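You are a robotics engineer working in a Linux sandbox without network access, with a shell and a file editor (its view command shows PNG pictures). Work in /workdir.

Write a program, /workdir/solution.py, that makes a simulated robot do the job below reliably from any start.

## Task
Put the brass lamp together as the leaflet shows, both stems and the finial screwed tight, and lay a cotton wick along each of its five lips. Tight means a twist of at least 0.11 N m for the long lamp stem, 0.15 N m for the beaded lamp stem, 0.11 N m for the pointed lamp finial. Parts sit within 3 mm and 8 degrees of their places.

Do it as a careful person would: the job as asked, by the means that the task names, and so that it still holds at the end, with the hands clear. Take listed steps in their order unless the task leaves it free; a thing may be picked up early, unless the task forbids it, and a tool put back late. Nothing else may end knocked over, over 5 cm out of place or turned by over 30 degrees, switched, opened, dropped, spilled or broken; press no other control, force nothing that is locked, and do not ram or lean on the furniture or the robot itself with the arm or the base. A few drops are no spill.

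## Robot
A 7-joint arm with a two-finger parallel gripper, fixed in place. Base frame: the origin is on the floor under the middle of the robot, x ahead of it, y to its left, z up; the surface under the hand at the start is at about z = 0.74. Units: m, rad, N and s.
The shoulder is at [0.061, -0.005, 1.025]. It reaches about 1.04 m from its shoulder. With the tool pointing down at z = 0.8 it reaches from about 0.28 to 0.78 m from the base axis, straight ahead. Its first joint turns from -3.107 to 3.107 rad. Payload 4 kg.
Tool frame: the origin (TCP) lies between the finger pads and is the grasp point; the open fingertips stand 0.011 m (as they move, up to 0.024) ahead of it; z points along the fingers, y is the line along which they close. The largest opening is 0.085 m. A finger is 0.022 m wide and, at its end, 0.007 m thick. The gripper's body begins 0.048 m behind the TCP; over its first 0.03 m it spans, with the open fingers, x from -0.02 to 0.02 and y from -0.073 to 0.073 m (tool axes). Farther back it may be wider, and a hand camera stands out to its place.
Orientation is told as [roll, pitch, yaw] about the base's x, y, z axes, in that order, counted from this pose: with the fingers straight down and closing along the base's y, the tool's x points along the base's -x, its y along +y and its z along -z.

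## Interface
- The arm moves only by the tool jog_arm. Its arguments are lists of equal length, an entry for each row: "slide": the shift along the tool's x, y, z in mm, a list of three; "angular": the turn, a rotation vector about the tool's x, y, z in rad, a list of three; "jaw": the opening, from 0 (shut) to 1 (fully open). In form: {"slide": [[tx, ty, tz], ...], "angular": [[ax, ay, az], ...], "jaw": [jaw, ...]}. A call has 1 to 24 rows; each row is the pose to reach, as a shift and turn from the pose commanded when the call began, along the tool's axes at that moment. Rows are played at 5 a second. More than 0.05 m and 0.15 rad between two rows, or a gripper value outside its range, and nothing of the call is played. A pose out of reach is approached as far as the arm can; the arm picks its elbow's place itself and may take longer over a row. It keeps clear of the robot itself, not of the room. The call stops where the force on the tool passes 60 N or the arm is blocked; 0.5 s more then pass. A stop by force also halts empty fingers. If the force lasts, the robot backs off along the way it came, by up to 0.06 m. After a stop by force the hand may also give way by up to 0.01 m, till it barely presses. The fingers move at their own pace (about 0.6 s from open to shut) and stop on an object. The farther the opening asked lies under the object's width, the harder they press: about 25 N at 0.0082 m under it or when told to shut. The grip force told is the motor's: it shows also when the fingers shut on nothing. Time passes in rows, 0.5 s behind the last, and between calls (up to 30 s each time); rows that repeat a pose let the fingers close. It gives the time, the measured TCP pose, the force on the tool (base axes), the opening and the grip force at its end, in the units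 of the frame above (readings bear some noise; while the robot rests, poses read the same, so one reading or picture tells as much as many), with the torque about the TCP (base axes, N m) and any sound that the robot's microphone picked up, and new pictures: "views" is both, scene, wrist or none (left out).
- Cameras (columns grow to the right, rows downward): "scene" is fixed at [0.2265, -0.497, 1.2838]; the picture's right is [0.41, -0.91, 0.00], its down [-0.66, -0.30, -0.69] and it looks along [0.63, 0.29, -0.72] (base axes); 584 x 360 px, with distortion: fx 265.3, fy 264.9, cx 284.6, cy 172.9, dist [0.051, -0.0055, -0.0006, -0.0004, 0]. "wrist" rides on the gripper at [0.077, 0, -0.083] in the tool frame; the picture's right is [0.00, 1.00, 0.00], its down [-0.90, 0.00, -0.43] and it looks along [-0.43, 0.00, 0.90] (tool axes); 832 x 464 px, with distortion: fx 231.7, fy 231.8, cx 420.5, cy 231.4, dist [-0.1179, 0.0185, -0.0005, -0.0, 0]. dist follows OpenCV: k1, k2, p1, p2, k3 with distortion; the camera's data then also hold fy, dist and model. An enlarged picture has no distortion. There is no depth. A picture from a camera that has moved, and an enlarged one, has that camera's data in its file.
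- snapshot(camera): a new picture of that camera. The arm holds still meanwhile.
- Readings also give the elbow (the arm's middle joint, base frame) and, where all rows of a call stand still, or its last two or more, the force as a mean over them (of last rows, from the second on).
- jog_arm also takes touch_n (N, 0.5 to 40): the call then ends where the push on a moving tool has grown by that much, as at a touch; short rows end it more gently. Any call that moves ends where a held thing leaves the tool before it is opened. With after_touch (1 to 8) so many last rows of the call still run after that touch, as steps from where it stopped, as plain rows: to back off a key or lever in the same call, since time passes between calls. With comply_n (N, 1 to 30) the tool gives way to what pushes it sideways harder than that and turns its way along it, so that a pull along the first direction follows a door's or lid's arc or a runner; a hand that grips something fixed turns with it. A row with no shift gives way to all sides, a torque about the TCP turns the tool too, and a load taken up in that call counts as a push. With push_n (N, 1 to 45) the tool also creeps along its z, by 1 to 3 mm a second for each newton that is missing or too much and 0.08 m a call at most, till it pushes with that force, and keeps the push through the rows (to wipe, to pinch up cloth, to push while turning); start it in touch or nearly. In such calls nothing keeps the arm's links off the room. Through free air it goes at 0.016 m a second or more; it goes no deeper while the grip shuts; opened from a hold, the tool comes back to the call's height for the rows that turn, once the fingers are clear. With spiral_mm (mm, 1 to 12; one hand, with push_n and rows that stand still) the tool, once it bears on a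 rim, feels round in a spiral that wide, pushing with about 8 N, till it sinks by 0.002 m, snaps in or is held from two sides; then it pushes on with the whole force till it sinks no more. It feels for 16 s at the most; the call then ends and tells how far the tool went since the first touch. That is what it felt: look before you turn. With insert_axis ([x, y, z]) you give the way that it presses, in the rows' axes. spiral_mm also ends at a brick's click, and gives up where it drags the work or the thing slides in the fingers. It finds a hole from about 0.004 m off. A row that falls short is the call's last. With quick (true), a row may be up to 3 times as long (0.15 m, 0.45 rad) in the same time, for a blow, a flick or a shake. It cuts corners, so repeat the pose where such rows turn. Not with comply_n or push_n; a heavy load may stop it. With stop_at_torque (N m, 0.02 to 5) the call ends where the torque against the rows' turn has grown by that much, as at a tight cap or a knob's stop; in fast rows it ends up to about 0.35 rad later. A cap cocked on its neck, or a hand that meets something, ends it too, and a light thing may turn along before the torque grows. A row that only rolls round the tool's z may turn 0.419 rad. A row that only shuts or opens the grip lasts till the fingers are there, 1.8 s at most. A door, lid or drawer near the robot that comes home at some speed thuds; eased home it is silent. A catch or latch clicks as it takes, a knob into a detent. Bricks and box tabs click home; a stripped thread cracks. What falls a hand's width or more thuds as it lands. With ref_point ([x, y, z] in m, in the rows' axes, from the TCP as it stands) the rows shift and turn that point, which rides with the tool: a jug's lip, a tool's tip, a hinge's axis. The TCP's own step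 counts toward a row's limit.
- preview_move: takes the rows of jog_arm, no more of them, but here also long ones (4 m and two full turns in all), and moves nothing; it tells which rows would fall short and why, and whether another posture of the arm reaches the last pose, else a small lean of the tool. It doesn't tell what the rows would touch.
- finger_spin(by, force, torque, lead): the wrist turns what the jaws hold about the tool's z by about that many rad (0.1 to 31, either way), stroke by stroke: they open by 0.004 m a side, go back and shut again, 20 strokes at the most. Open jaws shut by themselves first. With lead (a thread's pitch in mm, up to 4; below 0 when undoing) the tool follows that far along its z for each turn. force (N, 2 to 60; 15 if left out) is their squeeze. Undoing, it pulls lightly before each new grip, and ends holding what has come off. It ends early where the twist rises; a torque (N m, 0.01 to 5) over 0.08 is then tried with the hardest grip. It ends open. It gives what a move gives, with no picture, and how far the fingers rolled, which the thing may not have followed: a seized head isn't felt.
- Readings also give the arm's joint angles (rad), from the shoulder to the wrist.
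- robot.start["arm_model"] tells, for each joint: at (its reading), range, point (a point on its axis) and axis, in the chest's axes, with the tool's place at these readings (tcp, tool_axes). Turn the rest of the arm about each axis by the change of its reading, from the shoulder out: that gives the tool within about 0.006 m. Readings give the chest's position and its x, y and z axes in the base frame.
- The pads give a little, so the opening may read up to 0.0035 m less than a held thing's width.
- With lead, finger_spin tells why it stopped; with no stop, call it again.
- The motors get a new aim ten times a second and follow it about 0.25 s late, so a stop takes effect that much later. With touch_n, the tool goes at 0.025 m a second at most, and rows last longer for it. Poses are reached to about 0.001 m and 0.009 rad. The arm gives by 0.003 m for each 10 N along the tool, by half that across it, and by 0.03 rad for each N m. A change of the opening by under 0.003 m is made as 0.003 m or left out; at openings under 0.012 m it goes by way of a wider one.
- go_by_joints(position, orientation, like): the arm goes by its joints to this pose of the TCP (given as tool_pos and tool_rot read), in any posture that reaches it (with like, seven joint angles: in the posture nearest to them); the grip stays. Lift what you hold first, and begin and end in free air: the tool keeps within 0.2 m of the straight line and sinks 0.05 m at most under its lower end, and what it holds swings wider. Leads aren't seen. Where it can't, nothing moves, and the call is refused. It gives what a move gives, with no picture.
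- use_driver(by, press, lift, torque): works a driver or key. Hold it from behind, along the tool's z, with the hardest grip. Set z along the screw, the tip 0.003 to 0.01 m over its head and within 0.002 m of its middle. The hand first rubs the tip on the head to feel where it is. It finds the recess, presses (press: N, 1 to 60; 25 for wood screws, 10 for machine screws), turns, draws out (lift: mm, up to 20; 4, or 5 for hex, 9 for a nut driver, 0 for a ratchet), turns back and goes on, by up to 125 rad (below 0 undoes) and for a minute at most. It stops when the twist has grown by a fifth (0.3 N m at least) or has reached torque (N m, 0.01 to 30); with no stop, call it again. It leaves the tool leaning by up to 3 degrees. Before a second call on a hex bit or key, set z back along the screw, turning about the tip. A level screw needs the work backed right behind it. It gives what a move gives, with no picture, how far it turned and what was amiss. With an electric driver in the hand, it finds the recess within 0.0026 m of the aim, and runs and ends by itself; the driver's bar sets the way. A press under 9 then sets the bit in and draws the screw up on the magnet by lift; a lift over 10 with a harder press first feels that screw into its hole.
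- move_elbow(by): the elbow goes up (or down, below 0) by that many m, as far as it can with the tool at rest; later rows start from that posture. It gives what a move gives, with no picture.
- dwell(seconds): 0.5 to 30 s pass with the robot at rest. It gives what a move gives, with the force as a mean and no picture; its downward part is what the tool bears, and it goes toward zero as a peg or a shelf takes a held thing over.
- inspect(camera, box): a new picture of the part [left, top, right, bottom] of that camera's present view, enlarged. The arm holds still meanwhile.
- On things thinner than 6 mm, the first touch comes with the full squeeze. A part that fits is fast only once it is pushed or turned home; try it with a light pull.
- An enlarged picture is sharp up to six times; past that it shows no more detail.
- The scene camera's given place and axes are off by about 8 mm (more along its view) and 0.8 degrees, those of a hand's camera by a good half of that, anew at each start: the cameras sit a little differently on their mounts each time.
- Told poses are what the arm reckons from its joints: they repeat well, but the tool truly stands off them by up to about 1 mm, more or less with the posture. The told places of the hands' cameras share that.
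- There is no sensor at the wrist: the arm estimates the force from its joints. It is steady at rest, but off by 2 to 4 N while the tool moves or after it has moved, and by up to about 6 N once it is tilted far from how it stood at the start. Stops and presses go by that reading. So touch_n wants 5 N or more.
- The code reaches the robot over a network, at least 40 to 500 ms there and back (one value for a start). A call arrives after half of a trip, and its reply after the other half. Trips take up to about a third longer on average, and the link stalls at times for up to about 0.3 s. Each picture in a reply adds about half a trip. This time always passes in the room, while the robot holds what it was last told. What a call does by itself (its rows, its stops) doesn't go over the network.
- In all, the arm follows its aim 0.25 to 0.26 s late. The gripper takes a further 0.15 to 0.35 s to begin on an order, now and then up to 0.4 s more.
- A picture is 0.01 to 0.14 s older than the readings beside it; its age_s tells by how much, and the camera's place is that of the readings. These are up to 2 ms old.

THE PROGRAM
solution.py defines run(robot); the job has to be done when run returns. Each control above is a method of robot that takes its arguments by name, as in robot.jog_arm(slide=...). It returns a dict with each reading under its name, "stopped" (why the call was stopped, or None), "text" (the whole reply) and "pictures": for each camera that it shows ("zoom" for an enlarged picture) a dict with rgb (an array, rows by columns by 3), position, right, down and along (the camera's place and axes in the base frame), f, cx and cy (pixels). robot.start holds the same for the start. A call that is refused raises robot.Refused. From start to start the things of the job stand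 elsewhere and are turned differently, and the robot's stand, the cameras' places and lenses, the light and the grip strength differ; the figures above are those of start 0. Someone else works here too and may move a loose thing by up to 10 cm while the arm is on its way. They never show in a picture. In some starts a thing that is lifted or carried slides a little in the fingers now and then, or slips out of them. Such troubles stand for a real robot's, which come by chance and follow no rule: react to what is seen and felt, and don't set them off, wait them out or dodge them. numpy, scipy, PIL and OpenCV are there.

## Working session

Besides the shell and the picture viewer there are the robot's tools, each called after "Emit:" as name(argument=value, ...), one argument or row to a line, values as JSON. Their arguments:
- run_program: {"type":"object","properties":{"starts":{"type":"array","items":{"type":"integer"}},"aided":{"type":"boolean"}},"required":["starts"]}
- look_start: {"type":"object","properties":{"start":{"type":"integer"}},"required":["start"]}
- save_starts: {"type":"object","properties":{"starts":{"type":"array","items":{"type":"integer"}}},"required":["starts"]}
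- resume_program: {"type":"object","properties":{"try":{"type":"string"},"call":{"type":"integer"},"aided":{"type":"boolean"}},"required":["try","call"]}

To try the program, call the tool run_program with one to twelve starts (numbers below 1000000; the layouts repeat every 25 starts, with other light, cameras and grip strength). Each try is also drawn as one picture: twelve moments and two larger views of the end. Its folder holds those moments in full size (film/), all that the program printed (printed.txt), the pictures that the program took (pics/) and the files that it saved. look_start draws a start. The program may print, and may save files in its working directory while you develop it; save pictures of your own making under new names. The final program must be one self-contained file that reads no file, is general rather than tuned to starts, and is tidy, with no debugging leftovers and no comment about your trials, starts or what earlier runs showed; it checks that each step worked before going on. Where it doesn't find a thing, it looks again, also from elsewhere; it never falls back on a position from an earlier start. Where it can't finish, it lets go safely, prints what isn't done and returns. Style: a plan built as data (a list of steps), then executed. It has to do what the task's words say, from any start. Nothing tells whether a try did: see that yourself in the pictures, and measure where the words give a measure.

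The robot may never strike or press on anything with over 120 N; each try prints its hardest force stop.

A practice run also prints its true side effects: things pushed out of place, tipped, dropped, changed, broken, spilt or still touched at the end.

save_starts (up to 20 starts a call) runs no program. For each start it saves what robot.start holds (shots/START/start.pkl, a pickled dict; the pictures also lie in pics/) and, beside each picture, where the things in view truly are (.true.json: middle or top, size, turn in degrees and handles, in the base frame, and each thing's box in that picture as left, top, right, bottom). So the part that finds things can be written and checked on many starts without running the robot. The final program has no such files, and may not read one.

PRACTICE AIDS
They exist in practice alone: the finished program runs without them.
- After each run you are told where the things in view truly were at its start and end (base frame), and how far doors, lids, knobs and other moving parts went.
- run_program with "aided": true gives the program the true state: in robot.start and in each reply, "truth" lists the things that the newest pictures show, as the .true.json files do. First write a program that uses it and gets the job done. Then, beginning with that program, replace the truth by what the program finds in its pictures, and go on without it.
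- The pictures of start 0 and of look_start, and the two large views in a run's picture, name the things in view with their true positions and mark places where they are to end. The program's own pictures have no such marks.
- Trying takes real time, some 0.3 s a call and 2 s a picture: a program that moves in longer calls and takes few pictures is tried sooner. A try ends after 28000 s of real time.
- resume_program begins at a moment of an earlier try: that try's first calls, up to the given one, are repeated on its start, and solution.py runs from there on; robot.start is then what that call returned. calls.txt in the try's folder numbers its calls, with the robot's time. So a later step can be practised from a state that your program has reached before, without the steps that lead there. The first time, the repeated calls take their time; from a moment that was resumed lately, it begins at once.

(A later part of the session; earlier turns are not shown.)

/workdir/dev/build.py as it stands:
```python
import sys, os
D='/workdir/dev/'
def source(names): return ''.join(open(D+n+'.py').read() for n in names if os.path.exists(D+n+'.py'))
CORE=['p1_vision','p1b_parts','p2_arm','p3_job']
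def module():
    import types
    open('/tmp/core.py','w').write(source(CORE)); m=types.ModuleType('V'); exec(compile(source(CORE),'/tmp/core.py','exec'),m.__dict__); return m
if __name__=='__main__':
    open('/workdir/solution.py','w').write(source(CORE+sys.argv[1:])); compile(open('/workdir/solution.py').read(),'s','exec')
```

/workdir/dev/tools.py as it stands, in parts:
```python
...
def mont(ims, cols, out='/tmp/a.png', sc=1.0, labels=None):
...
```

View /workdir/runs/050_start82/film.png

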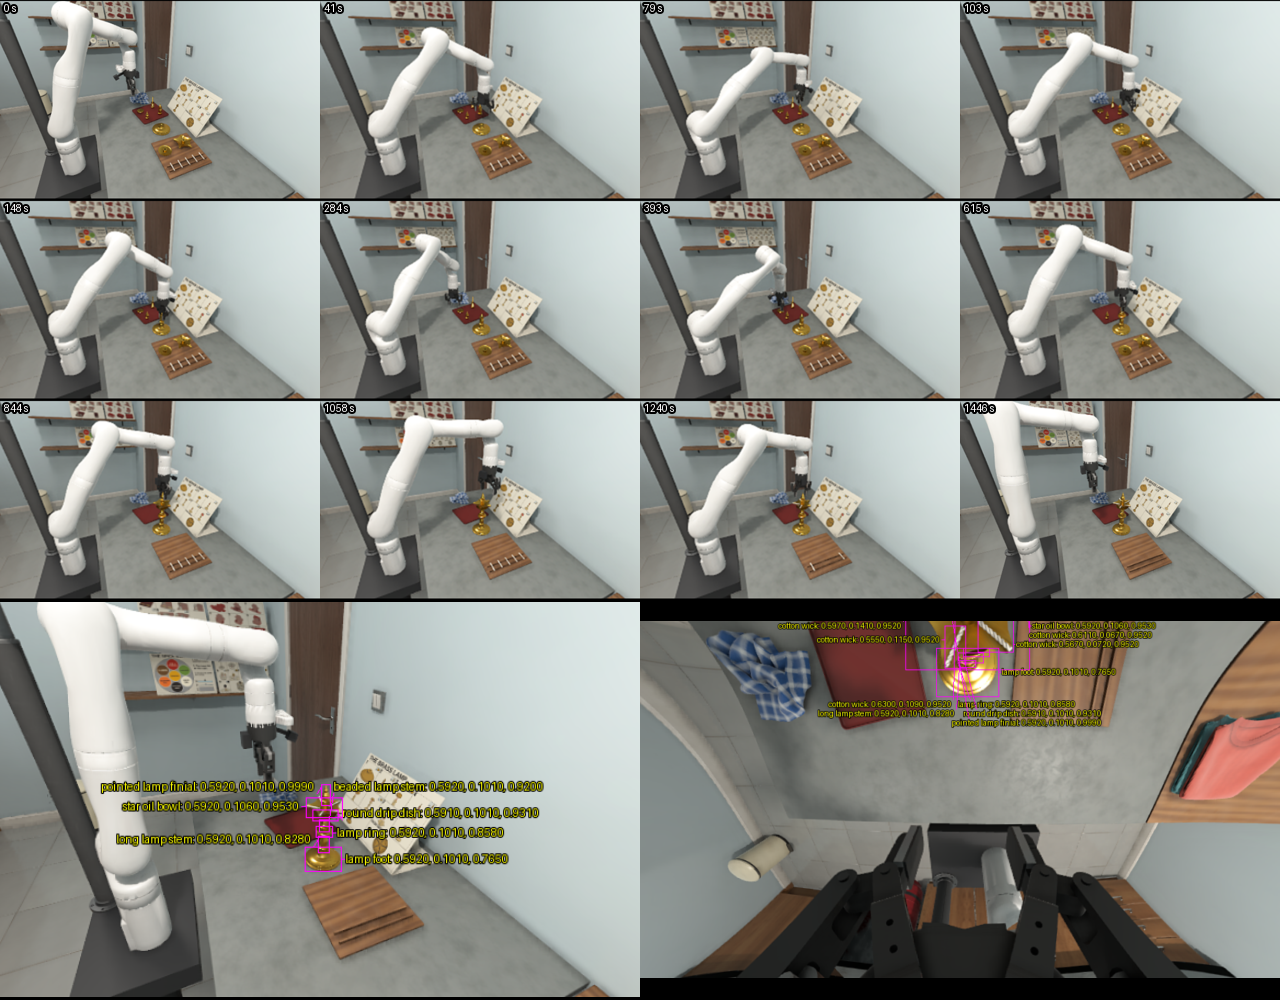

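Emit:
run_program(
  starts=[12,13,14,15,16,17,18,19,20,21],
)

```text
start 12: the program ran to its end; ended at 1064 s after 403 calls; force stops 0; side effects: none; picture: runs/051_start12/film.png
truly, at the start (base frame, m): lamp foot middle [0.594, 0.005, 0.765], turned -92.0 degrees; lamp ring middle [0.523, 0.273, 0.752], turned 92.0 degrees; round drip dish middle [0.469, -0.195, 0.755], turned 3.0 degrees; star oil bowl middle [0.665, -0.175, 0.761], turned -90.0 degrees; cotton wick middle [0.513, -0.303, 0.76], turned -90.0 degrees; cotton wick middle [0.559, -0.303, 0.76], turned -90.0 degrees; cotton wick middle [0.605, -0.303, 0.76], turned -90.0 degrees; cotton wick middle [0.651, -0.303, 0.76], turned -90.0 degrees; cotton wick middle [0.697, -0.303, 0.76], turned -90.0 degrees; long lamp stem middle [0.646, 0.166, 0.79], turned 92.0 degrees; beaded lamp stem middle [0.643, 0.276, 0.798], turned 92.0 degrees; pointed lamp finial middle [0.526, 0.163, 0.777], turned 92.0 degrees; lamp stem tray middle [0.585, 0.219, 0.746], turned -88.0 degrees
truly, at the end (base frame, m): lamp foot middle [0.594, 0.005, 0.765], turned -92.0 degrees; lamp ring middle [0.593, 0.005, 0.858], turned 40.0 degrees; round drip dish middle [0.593, 0.005, 0.931], turned -5.0 degrees; star oil bowl middle [0.596, 0.01, 0.953], turned -23.0 degrees; cotton wick middle [0.602, -0.034, 0.952], turned -77.0 degrees; cotton wick middle [0.61, 0.042, 0.952], turned 64.0 degrees; cotton wick middle [0.559, -0.015, 0.952], turned 30.0 degrees; cotton wick middle [0.564, 0.031, 0.952], turned 139.0 degrees; cotton wick middle [0.634, 0.002, 0.952], turned -5.0 degrees; long lamp stem middle [0.594, 0.005, 0.828], turned 83.0 degrees; beaded lamp stem middle [0.594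, 0.005, 0.92], turned 50.0 degrees; pointed lamp finial middle [0.594, 0.005, 0.999], turned -141.0 degrees

start 13: the program ran to its end; ended at 1100 s after 421 calls; force stops 0; side effects: none; picture: runs/051_start13/film.png
truly, at the start (base frame, m): lamp foot middle [0.582, 0.157, 0.765], turned -81.0 degrees; lamp ring middle [0.553, 0.443, 0.752], turned 82.0 degrees; round drip dish middle [0.509, -0.028, 0.757], turned -57.0 degrees; star oil bowl middle [0.698, -0.04, 0.761], turned -95.0 degrees; cotton wick middle [0.513, -0.153, 0.76], turned -90.0 degrees; cotton wick middle [0.559, -0.153, 0.76], turned -90.0 degrees; cotton wick middle [0.605, -0.153, 0.76], turned -90.0 degrees; long lamp stem middle [0.656, 0.317, 0.79], turned 82.0 degrees; beaded lamp stem middle [0.672, 0.426, 0.798], turned 82.0 degrees; pointed lamp finial middle [0.537, 0.334, 0.777], turned 82.0 degrees; lamp stem tray middle [0.605, 0.38, 0.746], turned -98.0 degrees
truly, at the end (base frame, m): lamp foot middle [0.582, 0.157, 0.765], turned -81.0 degrees; lamp ring middle [0.583, 0.156, 0.858], turned 62.0 degrees; round drip dish middle [0.583, 0.157, 0.931], turned -39.0 degrees; star oil bowl middle [0.583, 0.162, 0.953], turned -2.0 degrees; cotton wick middle [0.621, 0.168, 0.952], turned 15.0 degrees; cotton wick middle [0.605, 0.125, 0.952], turned 122.0 degrees; cotton wick middle [0.583, 0.196, 0.952], turned 88.0 degrees; cotton wick middle [0.558, 0.126, 0.952], turned 51.0 degrees; cotton wick middle [0.545, 0.17, 0.952], turned 159.0 degrees; long lamp stem middle [0.582, 0.157, 0.828], turned -41.0 degrees; beaded lamp stem middle [0.582, 0.157, 0.92], turned 47.0 degrees; pointed lamp finial middle [0.582, 0.157, 0.999], turned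 -149.0 degrees
screw the long stem onto the foot: the long stem has slid in the fingers

start 14: the program ran to its end; ended at 1871 s after 904 calls; force stops 0; side effects: none; picture: runs/051_start14/film.png
truly, at the start (base frame, m): lamp foot middle [0.687, -0.099, 0.765], turned -166.0 degrees; lamp ring middle [0.577, 0.186, 0.752], turned 92.0 degrees; round drip dish middle [0.541, -0.313, 0.757], turned 71.0 degrees; star oil bowl middle [0.734, -0.271, 0.761], turned -167.0 degrees; cotton wick middle [0.563, -0.403, 0.76], turned -90.0 degrees; cotton wick middle [0.609, -0.403, 0.76], turned -90.0 degrees; cotton wick middle [0.655, -0.403, 0.76], turned -90.0 degrees; long lamp stem middle [0.701, 0.081, 0.79], turned 92.0 degrees; beaded lamp stem middle [0.697, 0.191, 0.798], turned 92.0 degrees; pointed lamp finial middle [0.581, 0.077, 0.777], turned 92.0 degrees; wick board middle [0.655, -0.325, 0.749], turned -90.0 degrees
truly, at the end (base frame, m): lamp foot middle [0.687, -0.099, 0.765], turned -166.0 degrees; lamp ring middle [0.688, -0.098, 0.858], turned 37.0 degrees; round drip dish middle [0.687, -0.098, 0.931], turned 102.0 degrees; star oil bowl middle [0.689, -0.103, 0.953], turned -156.0 degrees; cotton wick middle [0.703, -0.134, 0.952], turned -67.0 degrees; long lamp stem middle [0.687, -0.099, 0.828], turned 78.0 degrees; beaded lamp stem middle [0.687, -0.099, 0.92], turned 49.0 degrees; pointed lamp finial middle [0.687, -0.099, 0.999], turned -36.0 degrees; lamp stem tray middle [0.64, 0.134, 0.746], turned -88.0 degrees
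slide the bowl on: the lamp is not where it was
screw the finial on: the finial has slid in the fingers
lay a wick along lip 2: the wick is not seen in the lip
lay a wick along lip 5: the fingers cannot get at the wick
lay a wick along lip 5: not found: wick 5
lay a wick along lip 5: not found: wick 5
lay a wick along lip 5: not found: wick 5
lay a wick along lip 5: the fingers cannot get at the wick
lay a wick along lip 5: not found: wick 5
lay a wick along lip 5: the fingers cannot get at the wick
lay a wick along lip 5: not found: wick 5
lay a wick along lip 5: the fingers cannot get at the wick
lay a wick along lip 5: not found: wick 5
Not done: lay a wick along lip 5; see that every wick lies in its place

start 15: the program ran to its end; ended at 1299 s after 498 calls; force stops 0; side effects: none; picture: runs/051_start15/film.png
truly, at the start (base frame, m): lamp foot middle [0.655, 0.049, 0.765], turned -88.0 degrees; lamp ring middle [0.601, 0.333, 0.752], turned 85.0 degrees; round drip dish middle [0.515, -0.153, 0.755], turned 126.0 degrees; star oil bowl middle [0.715, -0.125, 0.761], turned -90.0 degrees; cotton wick middle [0.563, -0.253, 0.76], turned -90.0 degrees; cotton wick middle [0.609, -0.253, 0.76], turned -90.0 degrees; cotton wick middle [0.655, -0.253, 0.76], turned -90.0 degrees; cotton wick middle [0.701, -0.253, 0.76], turned -90.0 degrees; long lamp stem middle [0.712, 0.214, 0.79], turned 85.0 degrees; beaded lamp stem middle [0.721, 0.323, 0.798], turned 85.0 degrees; pointed lamp finial middle [0.592, 0.224, 0.777], turned 85.0 degrees; wick board middle [0.655, -0.175, 0.749], turned -90.0 degrees; folded red t-shirt middle [0.462, -0.669, 0.771], turned -89.0 degrees; folded teal t-shirt middle [0.465, -0.664, 0.75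], turned -91.0 degrees
truly, at the end (base frame, m): lamp foot middle [0.655, 0.049, 0.765], turned -88.0 degrees; lamp ring middle [0.655, 0.049, 0.858], turned 54.0 degrees; round drip dish middle [0.655, 0.049, 0.931], turned -164.0 degrees; star oil bowl middle [0.657, 0.054, 0.953], turned -14.0 degrees; cotton wick middle [0.696, 0.053, 0.952], turned 3.0 degrees; cotton wick middle [0.621, 0.07, 0.952], turned 147.0 degrees; cotton wick middle [0.671, 0.012, 0.952], turned -69.0 degrees; cotton wick middle [0.624, 0.025, 0.952], turned -141.0 degrees; long lamp stem middle [0.655, 0.049, 0.828], turned 52.0 degrees; beaded lamp stem middle [0.655, 0.049, 0.92], turned 44.0 degrees; pointed lamp finial middle [0.655, 0.049, 0.999], turned -144.0 degrees
screw the long stem onto the foot: the long stem has slid in the fingers
lay a wick along lip 5: stopped in row 18: the held thing left the tool; the commanded pose is now the measured one

start 16: the program ran to its end; ended at 1098 s after 445 calls; force stops 0; side effects: none; picture: runs/051_start16/film.png
truly, at the start (base frame, m): lamp foot middle [0.634, 0.049, 0.765], turned -100.0 degrees; lamp ring middle [0.609, 0.335, 0.752], turned 85.0 degrees; round drip dish middle [0.527, -0.148, 0.757], turned 34.0 degrees; star oil bowl middle [0.723, -0.125, 0.761], turned -94.0 degrees; cotton wick middle [0.563, -0.253, 0.76], turned -90.0 degrees; cotton wick middle [0.609, -0.253, 0.76], turned -90.0 degrees; cotton wick middle [0.655, -0.253, 0.76], turned -90.0 degrees; long lamp stem middle [0.719, 0.215, 0.79], turned 85.0 degrees; beaded lamp stem middle [0.728, 0.325, 0.798], turned 85.0 degrees; pointed lamp finial middle [0.599, 0.225, 0.777], turned 85.0 degrees; wick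 board middle [0.655, -0.175, 0.749], turned -90.0 degrees
truly, at the end (base frame, m): lamp foot middle [0.634, 0.049, 0.765], turned -100.0 degrees; lamp ring middle [0.635, 0.049, 0.858], turned 54.0 degrees; round drip dish middle [0.634, 0.049, 0.931], turned 63.0 degrees; star oil bowl middle [0.635, 0.054, 0.953], turned -13.0 degrees; cotton wick middle [0.65, 0.012, 0.952], turned -66.0 degrees; cotton wick middle [0.675, 0.051, 0.952], turned -175.0 degrees; cotton wick middle [0.643, 0.088, 0.952], turned 77.0 degrees; cotton wick middle [0.601, 0.069, 0.952], turned 148.0 degrees; cotton wick middle [0.605, 0.022, 0.952], turned 40.0 degrees; long lamp stem middle [0.634, 0.049, 0.828], turned 52.0 degrees; beaded lamp stem middle [0.634, 0.049, 0.92], turned 45.0 degrees; pointed lamp finial middle [0.634, 0.049, 0.999], turned -133.0 degrees
screw the long stem onto the foot: the long stem has slid in the fingers
screw the finial on: the finial does not go onto the stud
lay a wick along lip 4: stopped in row 8: the held thing left the tool; the commanded pose is now the measured one

start 17: the program ran to its end; ended at 997 s after 407 calls; force stops 0; side effects: none; picture: runs/051_start17/film.png
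truly, at the start (base frame, m): lamp foot middle [0.544, -0.037, 0.765], turned 91.0 degrees; lamp ring middle [0.518, 0.221, 0.752], turned 96.0 degrees; round drip dish middle [0.53, -0.225, 0.757], turned 90.0 degrees; star oil bowl middle [0.665, -0.244, 0.761], turned 78.0 degrees; cotton wick middle [0.513, -0.353, 0.76], turned -90.0 degrees; cotton wick middle [0.559, -0.353, 0.76], turned -90.0 degrees; cotton wick middle [0.605, -0.353, 0.76], turned -90.0 degrees; cotton wick middle [0.651, -0.353, 0.76], turned -90.0 degrees; cotton wick middle [0.697, -0.353, 0.76], turned -90.0 degrees; long lamp stem middle [0.648, 0.124, 0.79], turned 96.0 degrees; beaded lamp stem middle [0.637, 0.233, 0.798], turned 96.0 degrees; pointed lamp finial middle [0.529, 0.112, 0.777], turned 96.0 degrees; lamp stem tray middle [0.583, 0.173, 0.746], turned -84.0 degrees; lamp leaflet middle [0.87, -0.037, 0.873], turned -89.0 degrees; wick board middle [0.605, -0.275, 0.749], turned -90.0 degrees
truly, at the end (base frame, m): lamp foot middle [0.545, -0.037, 0.765], turned 90.0 degrees; lamp ring middle [0.545, -0.038, 0.858], turned 45.0 degrees; round drip dish middle [0.545, -0.038, 0.931], turned 110.0 degrees; star oil bowl middle [0.54, -0.04, 0.953], turned 121.0 degrees; cotton wick middle [0.585, -0.04, 0.952], turned -6.0 degrees; cotton wick middle [0.555, -0.076, 0.952], turned -77.0 degrees; cotton wick middle [0.558, -0.001, 0.952], turned 65.0 degrees; cotton wick middle [0.514, -0.012, 0.952], turned 138.0 degrees; cotton wick middle [0.511, -0.059, 0.952], turned 30.0 degrees; long lamp stem middle [0.545, -0.037, 0.828], turned 77.0 degrees; beaded lamp stem middle [0.545, -0.037, 0.92], turned 46.0 degrees; pointed lamp finial middle [0.545, -0.037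, 0.999], turned -129.0 degrees

start 18: the program ran to its end; ended at 1153 s after 416 calls; force stops 0; side effects: none; picture: runs/051_start18/film.png
truly, at the start (base frame, m): lamp foot middle [0.653, 0.102, 0.765], turned 22.0 degrees; lamp ring middle [0.575, 0.384, 0.752], turned 84.0 degrees; round drip dish middle [0.53, -0.075, 0.757], turned 90.0 degrees; star oil bowl middle [0.665, -0.075, 0.761], turned -90.0 degrees; cotton wick middle [0.513, -0.203, 0.76], turned -90.0 degrees; cotton wick middle [0.559, -0.203, 0.76], turned -90.0 degrees; cotton wick middle [0.605, -0.203, 0.76], turned -90.0 degrees; cotton wick middle [0.651, -0.203, 0.76], turned -90.0 degrees; cotton wick middle [0.697, -0.203, 0.76], turned -90.0 degrees; long lamp stem middle [0.683, 0.262, 0.79], turned 84.0 degrees; beaded lamp stem middle [0.695, 0.371, 0.798], turned 84.0 degrees; pointed lamp finial middle [0.564, 0.275, 0.777], turned 84.0 degrees; wick board middle [0.605, -0.125, 0.749], turned -90.0 degrees
truly, at the end (base frame, m): lamp foot middle [0.653, 0.102, 0.765], turned 22.0 degrees; lamp ring middle [0.654, 0.102, 0.858], turned 52.0 degrees; round drip dish middle [0.654, 0.102, 0.931], turned 105.0 degrees; star oil bowl middle [0.655, 0.107, 0.953], turned -13.0 degrees; cotton wick middle [0.694, 0.106, 0.952], turned 3.0 degrees; cotton wick middle [0.67, 0.066, 0.952], turned -68.0 degrees; cotton wick middle [0.625, 0.076, 0.952], turned -138.0 degrees; cotton wick middle [0.619, 0.121, 0.952], turned 150.0 degrees; long lamp stem middle [0.653, 0.102, 0.828], turned -148.0 degrees; beaded lamp stem middle [0.653, 0.102, 0.92], turned 14.0 degrees; pointed lamp finial middle [0.653, 0.102, 0.999], turned -151.0 degrees

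start 19: the program ran to its end; ended at 1204 s after 422 calls; force stops 0; side effects: none; picture: runs/051_start19/film.png
truly, at the start (base frame, m): lamp foot middle [0.639, 0.056, 0.765], turned 175.0 degrees; lamp ring middle [0.539, 0.327, 0.752], turned 93.0 degrees; round drip dish middle [0.481, -0.167, 0.757], turned 13.0 degrees; star oil bowl middle [0.656, -0.129, 0.761], turned -84.0 degrees; cotton wick middle [0.518, -0.273, 0.76], turned -84.0 degrees; cotton wick middle [0.564, -0.268, 0.76], turned -84.0 degrees; long lamp stem middle [0.666, 0.224, 0.79], turned 93.0 degrees; beaded lamp stem middle [0.659, 0.334, 0.798], turned 93.0 degrees; pointed lamp finial middle [0.546, 0.217, 0.777], turned 93.0 degrees; wick board middle [0.602, -0.185, 0.749], turned -84.0 degrees
truly, at the end (base frame, m): lamp foot middle [0.639, 0.056, 0.765], turned 175.0 degrees; lamp ring middle [0.639, 0.056, 0.858], turned 52.0 degrees; round drip dish middle [0.639, 0.056, 0.931], turned 41.0 degrees; star oil bowl middle [0.641, 0.061, 0.953], turned -13.0 degrees; cotton wick middle [0.68, 0.058, 0.952], turned 5.0 degrees; cotton wick middle [0.611, 0.03, 0.952], turned -139.0 degrees; cotton wick middle [0.605, 0.078, 0.952], turned -31.0 degrees; cotton wick middle [0.657, 0.019, 0.952], turned 114.0 degrees; cotton wick middle [0.649, 0.094, 0.952], turned -104.0 degrees; long lamp stem middle [0.639, 0.056, 0.828], turned 164.0 degrees; beaded lamp stem middle [0.639, 0.056, 0.92], turned 34.0 degrees; pointed lamp finial middle [0.639, 0.056, 0.999], turned -138.0 degrees
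lay a wick along lip 1: stopped in row 6: the held thing left the tool; the commanded pose is now the measured one

start 20: the program ran to its end; ended at 1185 s after 431 calls; force stops 0; side effects: none; picture: runs/051_start20/film.png
truly, at the start (base frame, m): lamp foot middle [0.575, -0.001, 0.765], turned -82.0 degrees; lamp ring middle [0.532, 0.281, 0.752], turned 91.0 degrees; round drip dish middle [0.53, -0.175, 0.757], turned 90.0 degrees; star oil bowl middle [0.69, -0.189, 0.761], turned 12.0 degrees; cotton wick middle [0.513, -0.303, 0.76], turned -90.0 degrees; cotton wick middle [0.559, -0.303, 0.76], turned -90.0 degrees; cotton wick middle [0.605, -0.303, 0.76], turned -90.0 degrees; cotton wick middle [0.651, -0.303, 0.76], turned -90.0 degrees; cotton wick middle [0.697, -0.303, 0.76], turned -90.0 degrees; long lamp stem middle [0.653, 0.172, 0.79], turned 91.0 degrees; beaded lamp stem middle [0.652, 0.282, 0.798], turned 91.0 degrees; pointed lamp finial middle [0.533, 0.171, 0.777], turned 91.0 degrees; wick board middle [0.605, -0.225, 0.749], turned -90.0 degrees
truly, at the end (base frame, m): lamp foot middle [0.575, -0.001, 0.765], turned -82.0 degrees; lamp ring middle [0.576, -0.002, 0.858], turned 42.0 degrees; round drip dish middle [0.575, -0.001, 0.931], turned 111.0 degrees; star oil bowl middle [0.572, 0.002, 0.953], turned 54.0 degrees; cotton wick middle [0.616, 0.0, 0.952], turned 0.0 degrees; cotton wick middle [0.589, -0.039, 0.952], turned -72.0 degrees; cotton wick middle [0.589, 0.036, 0.952], turned 71.0 degrees; cotton wick middle [0.545, -0.026, 0.952], turned 37.0 degrees; cotton wick middle [0.543, 0.023, 0.952], turned -36.0 degrees; long lamp stem middle [0.575, -0.001, 0.828], turned 80.0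 degrees; beaded lamp stem middle [0.575, -0.001, 0.92], turned 45.0 degrees; pointed lamp finial middle [0.575, -0.001, 0.999], turned -137.0 degrees
lay a wick along lip 5: stopped in row 5: the held thing left the tool; the commanded pose is now the measured one
lay a wick along lip 5: stopped in row 13: the held thing left the tool; the commanded pose is now the measured one

start 21: the program ran to its end; ended at 1153 s after 517 calls; force stops 0; side effects: none; picture: runs/051_start21/film.png
truly, at the start (base frame, m): lamp foot middle [0.598, 0.012, 0.765], turned 83.0 degrees; lamp ring middle [0.592, 0.287, 0.752], turned 85.0 degrees; round drip dish middle [0.531, -0.198, 0.757], turned -38.0 degrees; star oil bowl middle [0.689, -0.2, 0.761], turned -3.0 degrees; cotton wick middle [0.563, -0.303, 0.76], turned -90.0 degrees; cotton wick middle [0.609, -0.303, 0.76], turned -90.0 degrees; cotton wick middle [0.655, -0.303, 0.76], turned -90.0 degrees; cotton wick middle [0.701, -0.303, 0.76], turned -90.0 degrees; long lamp stem middle [0.702, 0.167, 0.79], turned 85.0 degrees; beaded lamp stem middle [0.712, 0.276, 0.798], turned 85.0 degrees; pointed lamp finial middle [0.582, 0.178, 0.777], turned 85.0 degrees; lamp stem tray middle [0.647, 0.227, 0.746], turned -95.0 degrees
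truly, at the end (base frame, m): lamp foot middle [0.598, 0.012, 0.765], turned 83.0 degrees; lamp ring middle [0.599, 0.012, 0.858], turned 44.0 degrees; round drip dish middle [0.599, 0.012, 0.931], turned -25.0 degrees; star oil bowl middle [0.595, 0.015, 0.953], turned 54.0 degrees; cotton wick middle [0.567, -0.011, 0.952], turned -143.0 degrees; cotton wick middle [0.611, -0.026, 0.952], turned -71.0 degrees; cotton wick middle [0.566, 0.036, 0.952], turned 145.0 degrees; cotton wick middle [0.64, 0.013, 0.952], turned 179.0 degrees; cotton wick middle [0.611, 0.049, 0.952], turned 71.0 degrees; long lamp stem middle [0.598, 0.012, 0.828], turned 144.0 degrees; beaded lamp stem middle [0.598, 0.012, 0.92], turned 3.0 degrees; pointed lamp finial middle [0.598, 0.012, 0.999], turned -144.0 degrees
lay a wick along lip 1: the wick is not seen in the lip
```

```bash
cd /workdir; cat dev/tools.py | head -60; ls runs/051_start14/pics | grep png | tr '\n' ' ' | cut -c1-3000; echo; sed -n '1,5p' runs/051_start14/calls.txt
```

```text
import sys, pickle; sys.path.insert(0, '/workdir/dev')
import numpy as np, cv2
np.set_printoptions(suppress=True, precision=3, linewidth=170)
def hand_of(r, V):
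    return V.Pose(r['tool_pos'], V.Rotation.from_euler('xyz', r['tool_rot']).as_matrix() @ V.FINGERS_DOWN)
def draw(V, view, items, crop=None, screens=()):
    im = view.rgb.copy()
    if crop:
        c = view.project(items[0][1].apply([0, 0, items[0][0].height / 2])); s = crop[1]
        M = np.array([[s, 0, crop[0] / 2 - s * c[0]], [0, s, crop[0] / 2 - s * c[1]]]); im = cv2.warpAffine(im, M, (crop[0], crop[0]), flags=cv2.INTER_CUBIC)
    else: M = np.array([[1., 0, 0], [0, 1, 0]])
    for shape, pose in items:
        p, px, n = V.outline(view, shape, pose, screens)
        if not len(p): continue
        d, w = view.edges(px, n, 2.0)
        for q, dd, ww in zip(px @ M[:, :2].T + M[:, 2], d, w):
            cv2.circle(im, (int(q[0] * 16), int(q[1] * 16)), 16, (0, 255, 255) if abs(dd) < 0.9 and ww > 0.3 else (255, 0, 255), -1, cv2.LINE_AA, 4)
    return im[::-1, ::-1].copy()
def mont(ims, cols, out='/tmp/a.png', sc=1.0, labels=None):
    h = max(i.shape[0] for i in ims); w = max(i.shape[1] for i in ims)
    M = np.zeros((-(-len(ims) // cols) * h, cols * w, 3), np.uint8)
    for k, im in enumerate(ims):
        im = im.copy()
        if labels: cv2.putText(im, str(labels[k]), (3, 16), 0, 0.55, (0, 255, 0), 2)
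        M[k // cols * h:k // cols * h + im.shape[0], k % cols * w:k % cols * w + im.shape[1]] = im
    if sc != 1: M = cv2.resize(M, None, fx=sc, fy=sc, interpolation=cv2.INTER_AREA)
    cv2.imwrite(out, M[:, :, ::-1])
def run_views(V, run, kind='*', grey=(1, 1, 1)):
    import glob, json
    out = {}
    for f in sorted(glob.glob(f'/workdir/runs/{run}/pics/*_{kind}.json')):
        if 'true' in f or 'scene' in f: continue
        j = json.load(open(f)); j['rgb'] = cv2.imread(f.replace('.json', '.png'))[:, :, ::-1]; out[int(f.split('/')[-1][:3])] = j
    return out
def by_call(V, run, state):
    """call number -> View (with the mount of the state file)"""
    import glob, json
    calls = [int(l.split()[0]) for l in open(f'/workdir/runs/{run}/calls.txt') if l.split()[-1] in ('inspect', 'snapshot')]
    files = sorted((f for f in glob.glob(f'/workdir/runs/{run}/pics/*.json') if 'true' not in f and 'scene' not in f), key=lambda f: int(f.split('/')[-1].split('_')[0]))
    st = pickle.load(open(state, 'rb'))
    class R: start = st['start']
    arm = V.Arm(R); off = arm.view(st['start']['pictures']['wrist']).told.p - arm.lens.told.p
    def get(k):
        f = dict(zip(calls[::-1], files[::-1]))[k]; j = json.load(open(f)); j['rgb'] = cv2.imread(f.replace('.json', '.png'))[:, :, ::-1]
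        v = V.View(j, None, 0.085, arm.grey); v.camera = v.told @ V.Pose(*st['mount']); return v
    return get
000_scene.png 000_wrist.png 004_wrist.png 005_zoom.png 006_zoom.png 007_zoom.png 008_zoom.png 009_zoom.png 010_zoom.png 012_zoom.png 016_zoom.png 019_zoom.png 021_zoom.png 024_zoom.png 026_zoom.png 029_zoom.png 032_zoom.png 034_zoom.png 037_zoom.png 039_zoom.png 043_zoom.png 045_zoom.png 053_zoom.png 056_zoom.png 057_zoom.png 059_zoom.png 066_zoom.png 071_zoom.png 093_zoom.png 096_zoom.png 098_zoom.png 109_zoom.png 111_zoom.png 112_zoom.png 115_zoom.png 118_zoom.png 123_zoom.png 125_zoom.png 127_zoom.png 142_zoom.png 144_zoom.png 145_zoom.png 147_zoom.png 150_zoom.png 155_zoom.png 170_zoom.png 172_zoom.png 174_zoom.png 184_zoom.png 186_zoom.png 187_zoom.png 189_zoom.png 194_zoom.png 198_zoom.png 200_zoom.png 202_zoom.png 212_zoom.png 214_zoom.png 215_zoom.png 217_zoom.png 220_wrist.png 221_zoom.png 223_zoom.png 224_zoom.png 227_zoom.png 234_zoom.png 238_zoom.png 242_zoom.png 244_zoom.png 252_zoom.png 254_zoom.png 262_zoom.png 264_zoom.png 272_zoom.png 276_zoom.png 277_zoom.png 279_zoom.png 283_zoom.png 288_zoom.png 304_zoom.png 306_zoom.png 307_zoom.png 310_wrist.png 311_zoom.png 312_zoom.png 313_zoom.png 314_zoom.png 315_zoom.png 318_zoom.png 320_zoom.png 332_zoom.png 334_zoom.png 335_zoom.png 344_zoom.png 345_zoom.png 357_zoom.png 358_zoom.png 361_zoom.png 363_zoom.png 376_zoom.png 378_zoom.png 379_zoom.png 387_zoom.png 388_zoom.png 391_zoom.png 392_zoom.png 396_zoom.png 398_zoom.png 408_zoom.png 410_zoom.png 411_zoom.png 420_zoom.png 421_zoom.png 424_zoom.png 425_zoom.png 428_zoom.png 431_zoom.png 440_zoom.png 442_zoom.png 443_zoom.png 454_zoom.png 455_zoom.png 458_zoom.png 459_zoom.png 462_zoom.png 464_zoom.png 471_zoom.png 473_zoom.png 474_zoom.png 482_zoom.png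 483_zoom.png 485_zoom.png 486_zoom.png 488_wrist.png 489_zoom.png 490_zoom.png 491_zoom.png 495_zoom.png 496_zoom.png 498_wrist.png 499_zoom.png 500_zoom.png 501_zoom.png 502_zoom.png 503_zoom.png 504_zoom.png 505_zoom.png 506_zoom.png 508_wrist.png 509_zoom.png 510_zoom.png 511_zoom.png 512_zoom.png 513_zoom.png 514_zoom.png 515_zoom.png 516_zoom.png 517_zoom.png 519_wrist.png 520_zoom.png 522_wrist.png 523_zoom.png 524_zoom.png 525_zoom.png 526_zoom.png 527_zoom.png 528_zoom.png 529_zoom.png 530_zoom.png 533_wrist.png 534_zoom.png 536_wrist.png 537_zoom.png 540_wrist.png 541_zoom.png 542_zoom.png 543_zoom.png 544_zoom.png 547_wrist.png 548_zoom.png 549_zoom.png 552_zoom.png 553_zoom.png 555_wrist.png 556_zoom.png 557_zoom.png 558_zoom.png 559_zoom.png 560_zoom.png 561_zoom.png 562_zoom.png 563_zoom.png 564_zoom.png 566_wrist.png 567_zoom.png 568_zoom.png 569_zoom.png 570_zoom.png 571_zoom.png 572_zoom.png 573_zoom.png 574_zoom.png 576_wrist.png 577_zoom.png 579_wrist.png 580_zoom.png 581_zoom.png 582_zoom.png 583_zoom.png 584_zoom.png 587_wrist.png 588_zoom.png 590_wrist.png 591_zoom.png 592_zoom.png 593_zoom.png 596_wrist.png 597_zoom.png 599_wrist.png 600_zoom.png 601_zoom.png 605_zoom.png 606_zoom.png 608_wrist.png 609_zoom.png 610_zoom.png 611_zoom.png 612_zoom.png 613_zoom.png 

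1 4.9 s jog_arm
2 7.9 s jog_arm
3 8.2 s snapshot
4 8.7 s inspect
5 10.0 s inspect
```

View /workdir/runs/051_start14/film.png

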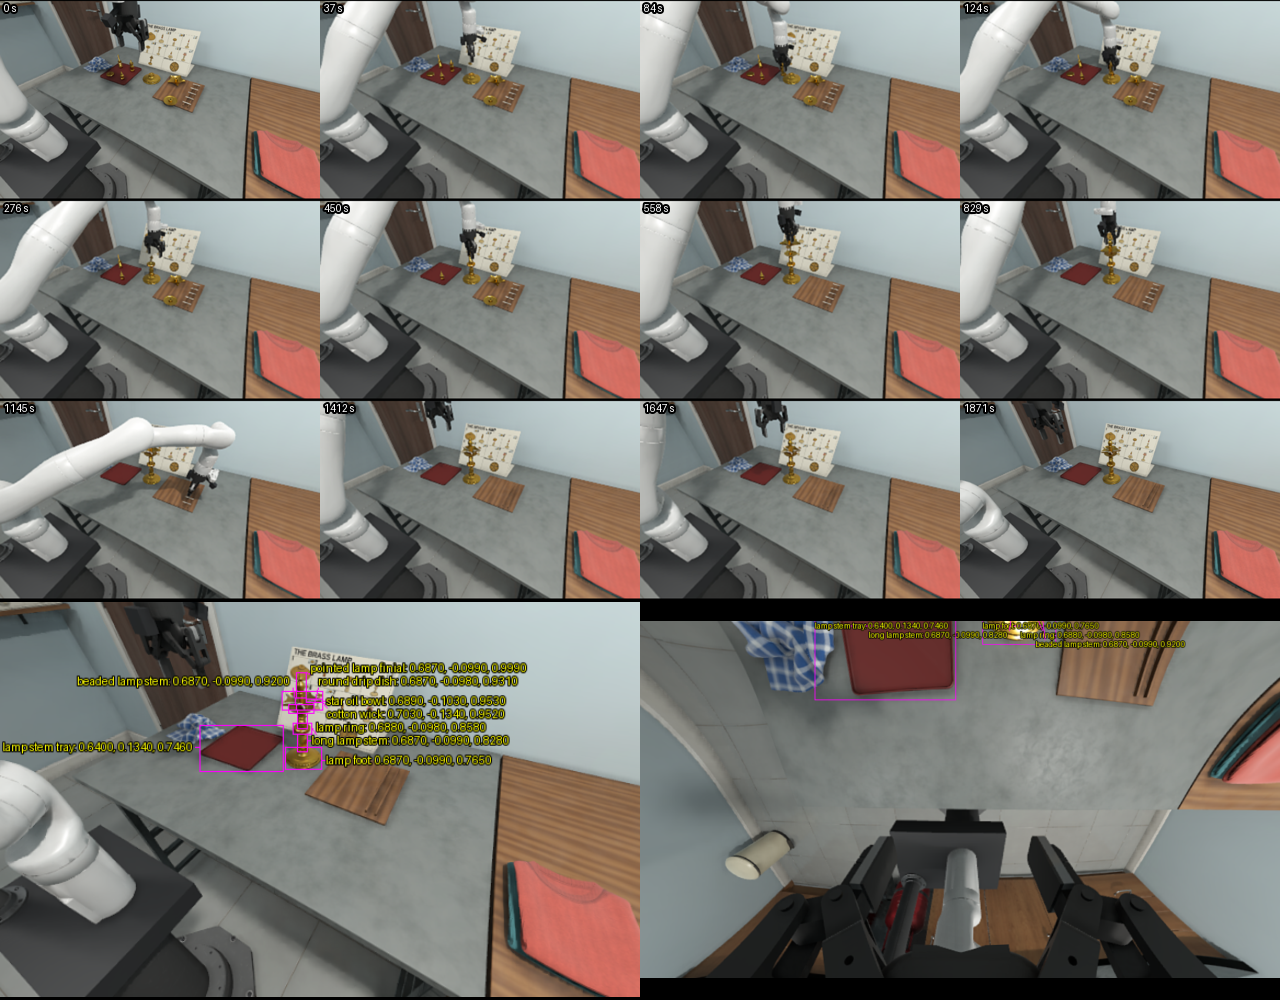

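```bash
cd /workdir; cat > dev/pm.py <<'E'
import sys,glob,cv2
sys.path.insert(0,'/workdir/dev'); import tools
run=sys.argv[1]; cols=int(sys.argv[2]); sc=float(sys.argv[3]); ks=sys.argv[4:]
ims=[cv2.imread(glob.glob(f'/workdir/runs/{run}/pics/{int(k):03d}_[zw]*.png')[0])[::-1,::-1,::-1] for k in ks]
ims=[cv2.resize(i,(832,464)) for i in ims]
tools.mont(ims,cols,sc=sc,labels=ks)
E
python3 dev/pm.py 051_start14 3 0.6 361 363 376 378 379 387 388 391 392 488 489 490 491 495 496
```

```text
(no output)
```

View /tmp/a.png

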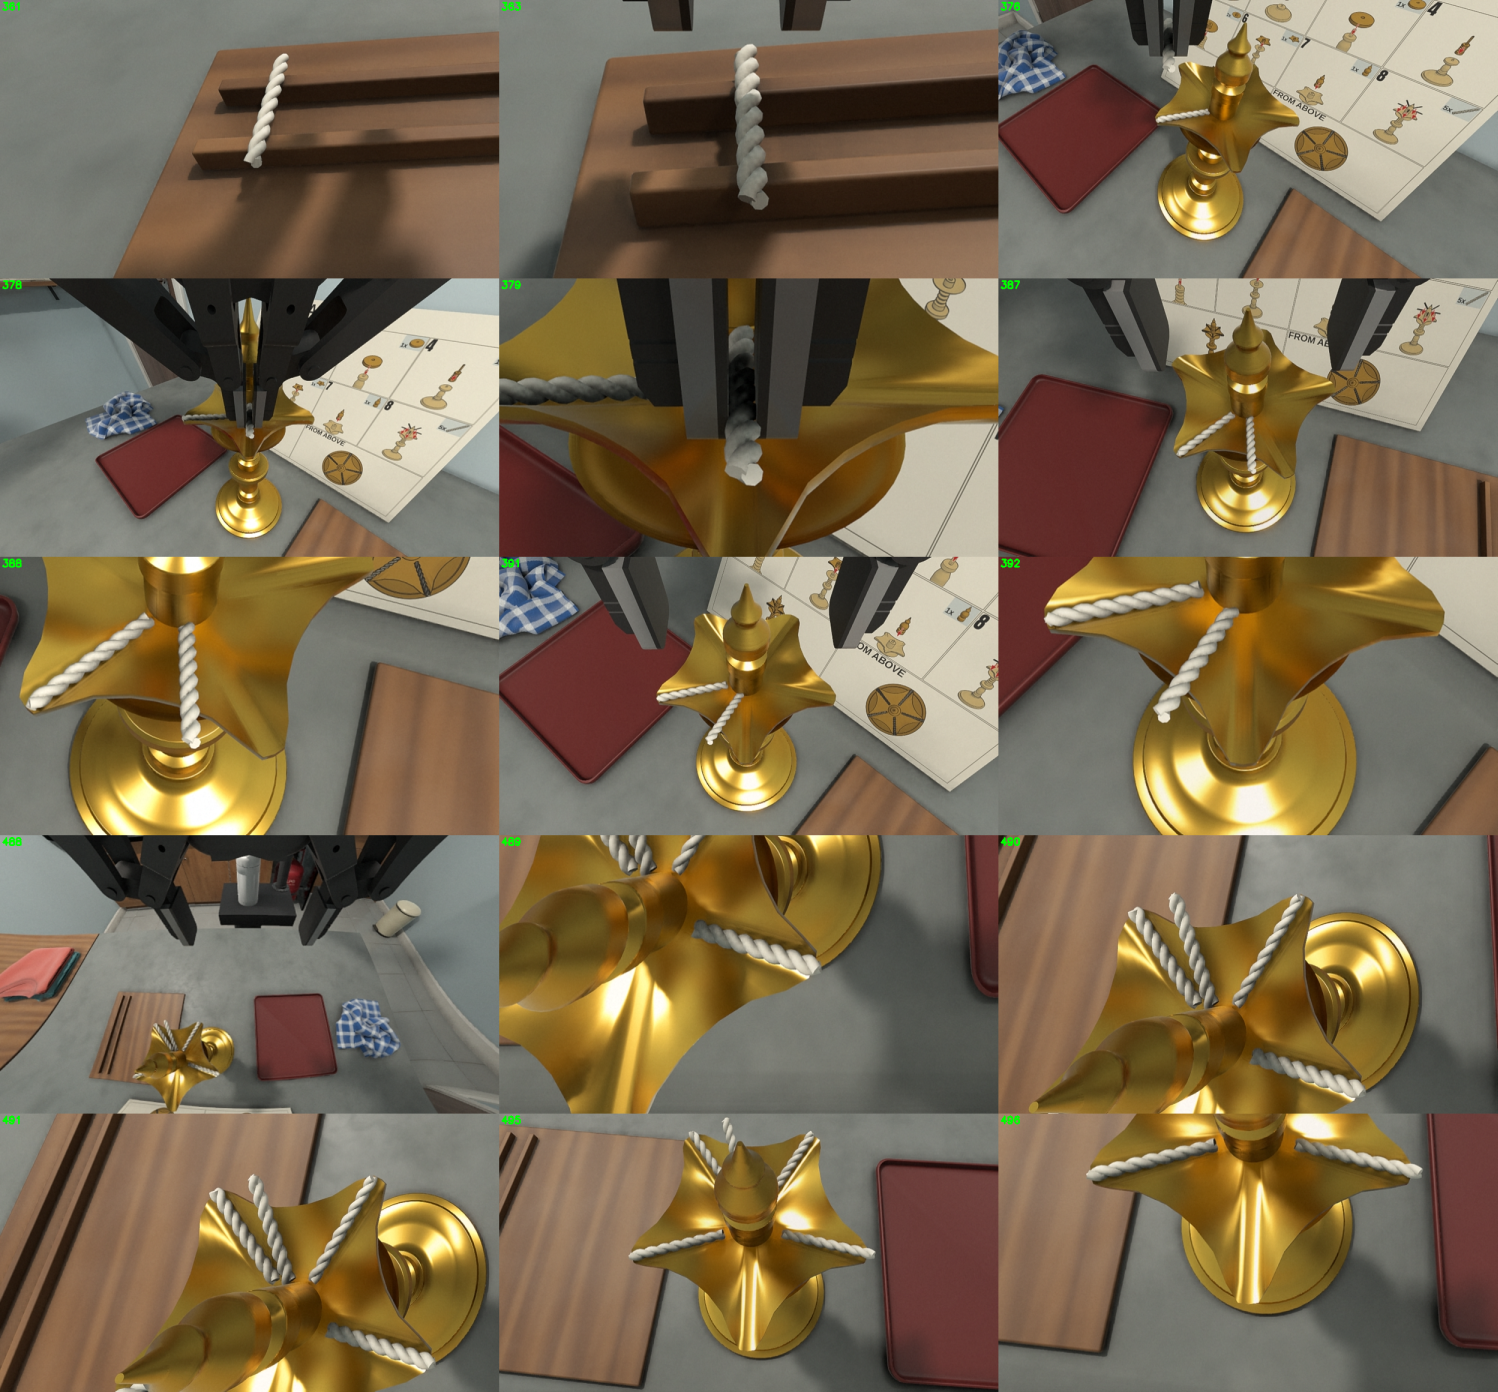

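```bash
cd /workdir; python3 - <<'E'
import glob,re
for r in (21,15,18):
    print(r,sorted(int(re.match(r'(\d+)',f.split('/')[-1])[1]) for f in glob.glob(f'runs/051_start{r}/pics/*_zoom.png'))[-75 if r==21 else -8:], [f.split('/')[-1] for f in sorted(glob.glob(f'runs/051_start{r}/pics/*_wrist.png'))])
E
grep -n spin runs/051_start21/calls.txt; cp solution.py dev/final_v6.py; python3 dev/build.py dbg
```

```text
21 [419, 420, 423, 424, 425, 426, 427, 428, 429, 430, 431, 432, 435, 436, 437, 438, 439, 440, 443, 444, 447, 449, 459, 461, 462, 471, 472, 474, 475, 478, 479, 480, 481, 482, 483, 484, 485, 486, 489, 490, 491, 492, 493, 494, 495, 496, 500, 501, 502, 503, 504, 505, 506, 507, 510, 511, 514, 515, 517, 519, 528, 530, 531, 540, 541, 543, 544, 547, 548, 550, 551, 555, 556, 558, 559] ['000_wrist.png', '004_wrist.png', '262_wrist.png', '414_wrist.png', '422_wrist.png', '434_wrist.png', '442_wrist.png', '477_wrist.png', '488_wrist.png', '499_wrist.png', '509_wrist.png', '513_wrist.png']
15 [534, 535, 537, 538, 542, 543, 545, 546] ['000_wrist.png', '004_wrist.png', '305_wrist.png', '395_wrist.png', '479_wrist.png', '490_wrist.png']
18 [445, 446, 449, 450, 454, 455, 457, 458] ['000_wrist.png', '005_wrist.png', '266_wrist.png', '407_wrist.png']
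61:61 158.2 s finger_spin
62:62 185.4 s finger_spin
132:132 359.2 s finger_spin
133:133 386.0 s finger_spin
216:216 588.2 s finger_spin
217:217 659.8 s finger_spin
218:218 695.3 s finger_spin
```

Emit:
run_program(
  starts=[14,21,16],
  aided=true,
)

```text
start 14: the program ran to its end; ended at 1148 s after 393 calls; force stops 0; side effects: none; picture: runs/052_start14/film.png
truly, at the start (base frame, m): lamp foot middle [0.687, -0.099, 0.765], turned -166.0 degrees; lamp ring middle [0.577, 0.186, 0.752], turned 92.0 degrees; round drip dish middle [0.541, -0.313, 0.757], turned 71.0 degrees; star oil bowl middle [0.734, -0.271, 0.761], turned -167.0 degrees; cotton wick middle [0.563, -0.403, 0.76], turned -90.0 degrees; cotton wick middle [0.609, -0.403, 0.76], turned -90.0 degrees; cotton wick middle [0.655, -0.403, 0.76], turned -90.0 degrees; long lamp stem middle [0.701, 0.081, 0.79], turned 92.0 degrees; beaded lamp stem middle [0.697, 0.191, 0.798], turned 92.0 degrees; pointed lamp finial middle [0.581, 0.077, 0.777], turned 92.0 degrees; wick board middle [0.655, -0.325, 0.749], turned -90.0 degrees
truly, at the end (base frame, m): lamp foot middle [0.687, -0.098, 0.765], turned -167.0 degrees; lamp ring middle [0.688, -0.099, 0.858], turned 32.0 degrees; round drip dish middle [0.688, -0.098, 0.931], turned 91.0 degrees; star oil bowl middle [0.688, -0.103, 0.953], turned -170.0 degrees; cotton wick middle [0.728, -0.103, 0.952], turned -9.0 degrees; cotton wick middle [0.694, -0.137, 0.952], turned -82.0 degrees; cotton wick middle [0.653, -0.116, 0.952], turned 27.0 degrees; long lamp stem middle [0.687, -0.098, 0.828], turned 67.0 degrees; beaded lamp stem middle [0.687, -0.098, 0.92], turned 48.0 degrees; pointed lamp finial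 middle [0.687, -0.098, 0.999], turned -143.0 degrees
0 troubles;

start 21: the program ran to its end; ended at 1157 s after 490 calls; force stops 0; side effects: none; picture: runs/052_start21/film.png
truly, at the start (base frame, m): lamp foot middle [0.598, 0.012, 0.765], turned 83.0 degrees; lamp ring middle [0.592, 0.287, 0.752], turned 85.0 degrees; round drip dish middle [0.531, -0.198, 0.757], turned -38.0 degrees; star oil bowl middle [0.689, -0.2, 0.761], turned -3.0 degrees; cotton wick middle [0.563, -0.303, 0.76], turned -90.0 degrees; cotton wick middle [0.609, -0.303, 0.76], turned -90.0 degrees; cotton wick middle [0.655, -0.303, 0.76], turned -90.0 degrees; cotton wick middle [0.701, -0.303, 0.76], turned -90.0 degrees; long lamp stem middle [0.702, 0.167, 0.79], turned 85.0 degrees; beaded lamp stem middle [0.712, 0.276, 0.798], turned 85.0 degrees; pointed lamp finial middle [0.582, 0.178, 0.777], turned 85.0 degrees; lamp stem tray middle [0.647, 0.227, 0.746], turned -95.0 degrees
truly, at the end (base frame, m): lamp foot middle [0.598, 0.012, 0.765], turned 83.0 degrees; lamp ring middle [0.599, 0.012, 0.858], turned 42.0 degrees; round drip dish middle [0.599, 0.012, 0.931], turned -22.0 degrees; star oil bowl middle [0.595, 0.015, 0.953], turned 56.0 degrees; cotton wick middle [0.638, 0.012, 0.952], turned 2.0 degrees; cotton wick middle [0.608, 0.05, 0.952], turned 74.0 degrees; cotton wick middle [0.567, 0.034, 0.952], turned 147.0 degrees; cotton wick middle [0.612, -0.026, 0.952], turned 112.0 degrees; cotton wick middle [0.569, -0.013, 0.952], turned 39.0 degrees; long lamp stem middle [0.598, 0.012, 0.828], turned 145.0 degrees; beaded lamp stem middle [0.598, 0.012, 0.92], turned -97.0 degrees; pointed lamp finial middle [0.598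, 0.012, 0.999], turned -142.0 degrees
1 troubles; screw the beaded stem on: stopped in row 6: the held thing left the tool; the commanded po

start 16: the program ran to its end; ended at 1071 s after 425 calls; force stops 0; side effects: none; picture: runs/052_start16/film.png
truly, at the start (base frame, m): lamp foot middle [0.634, 0.049, 0.765], turned -100.0 degrees; lamp ring middle [0.609, 0.335, 0.752], turned 85.0 degrees; round drip dish middle [0.527, -0.148, 0.757], turned 34.0 degrees; star oil bowl middle [0.723, -0.125, 0.761], turned -94.0 degrees; cotton wick middle [0.563, -0.253, 0.76], turned -90.0 degrees; cotton wick middle [0.609, -0.253, 0.76], turned -90.0 degrees; cotton wick middle [0.655, -0.253, 0.76], turned -90.0 degrees; long lamp stem middle [0.719, 0.215, 0.79], turned 85.0 degrees; beaded lamp stem middle [0.728, 0.325, 0.798], turned 85.0 degrees; pointed lamp finial middle [0.599, 0.225, 0.777], turned 85.0 degrees; wick board middle [0.655, -0.175, 0.749], turned -90.0 degrees
truly, at the end (base frame, m): lamp foot middle [0.634, 0.049, 0.765], turned -100.0 degrees; lamp ring middle [0.635, 0.049, 0.858], turned 52.0 degrees; round drip dish middle [0.635, 0.049, 0.931], turned 52.0 degrees; star oil bowl middle [0.639, 0.049, 0.953], turned -87.0 degrees; cotton wick middle [0.675, 0.052, 0.952], turned 4.0 degrees; cotton wick middle [0.65, 0.012, 0.952], turned -69.0 degrees; cotton wick middle [0.643, 0.088, 0.952], turned 75.0 degrees; cotton wick middle [0.602, 0.069, 0.952], turned 147.0 degrees; cotton wick middle [0.603, 0.023, 0.952], turned 39.0 degrees; long lamp stem middle [0.634, 0.049, 0.828], turned 135.0 degrees; beaded lamp stem middle [0.634, 0.049, 0.92], turned 24.0 degrees; pointed lamp finial middle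 [0.634, 0.049, 0.999], turned -146.0 degrees
1 troubles; slide the bowl on: stopped in row 7: the held thing left the tool; the commanded pose is n
```

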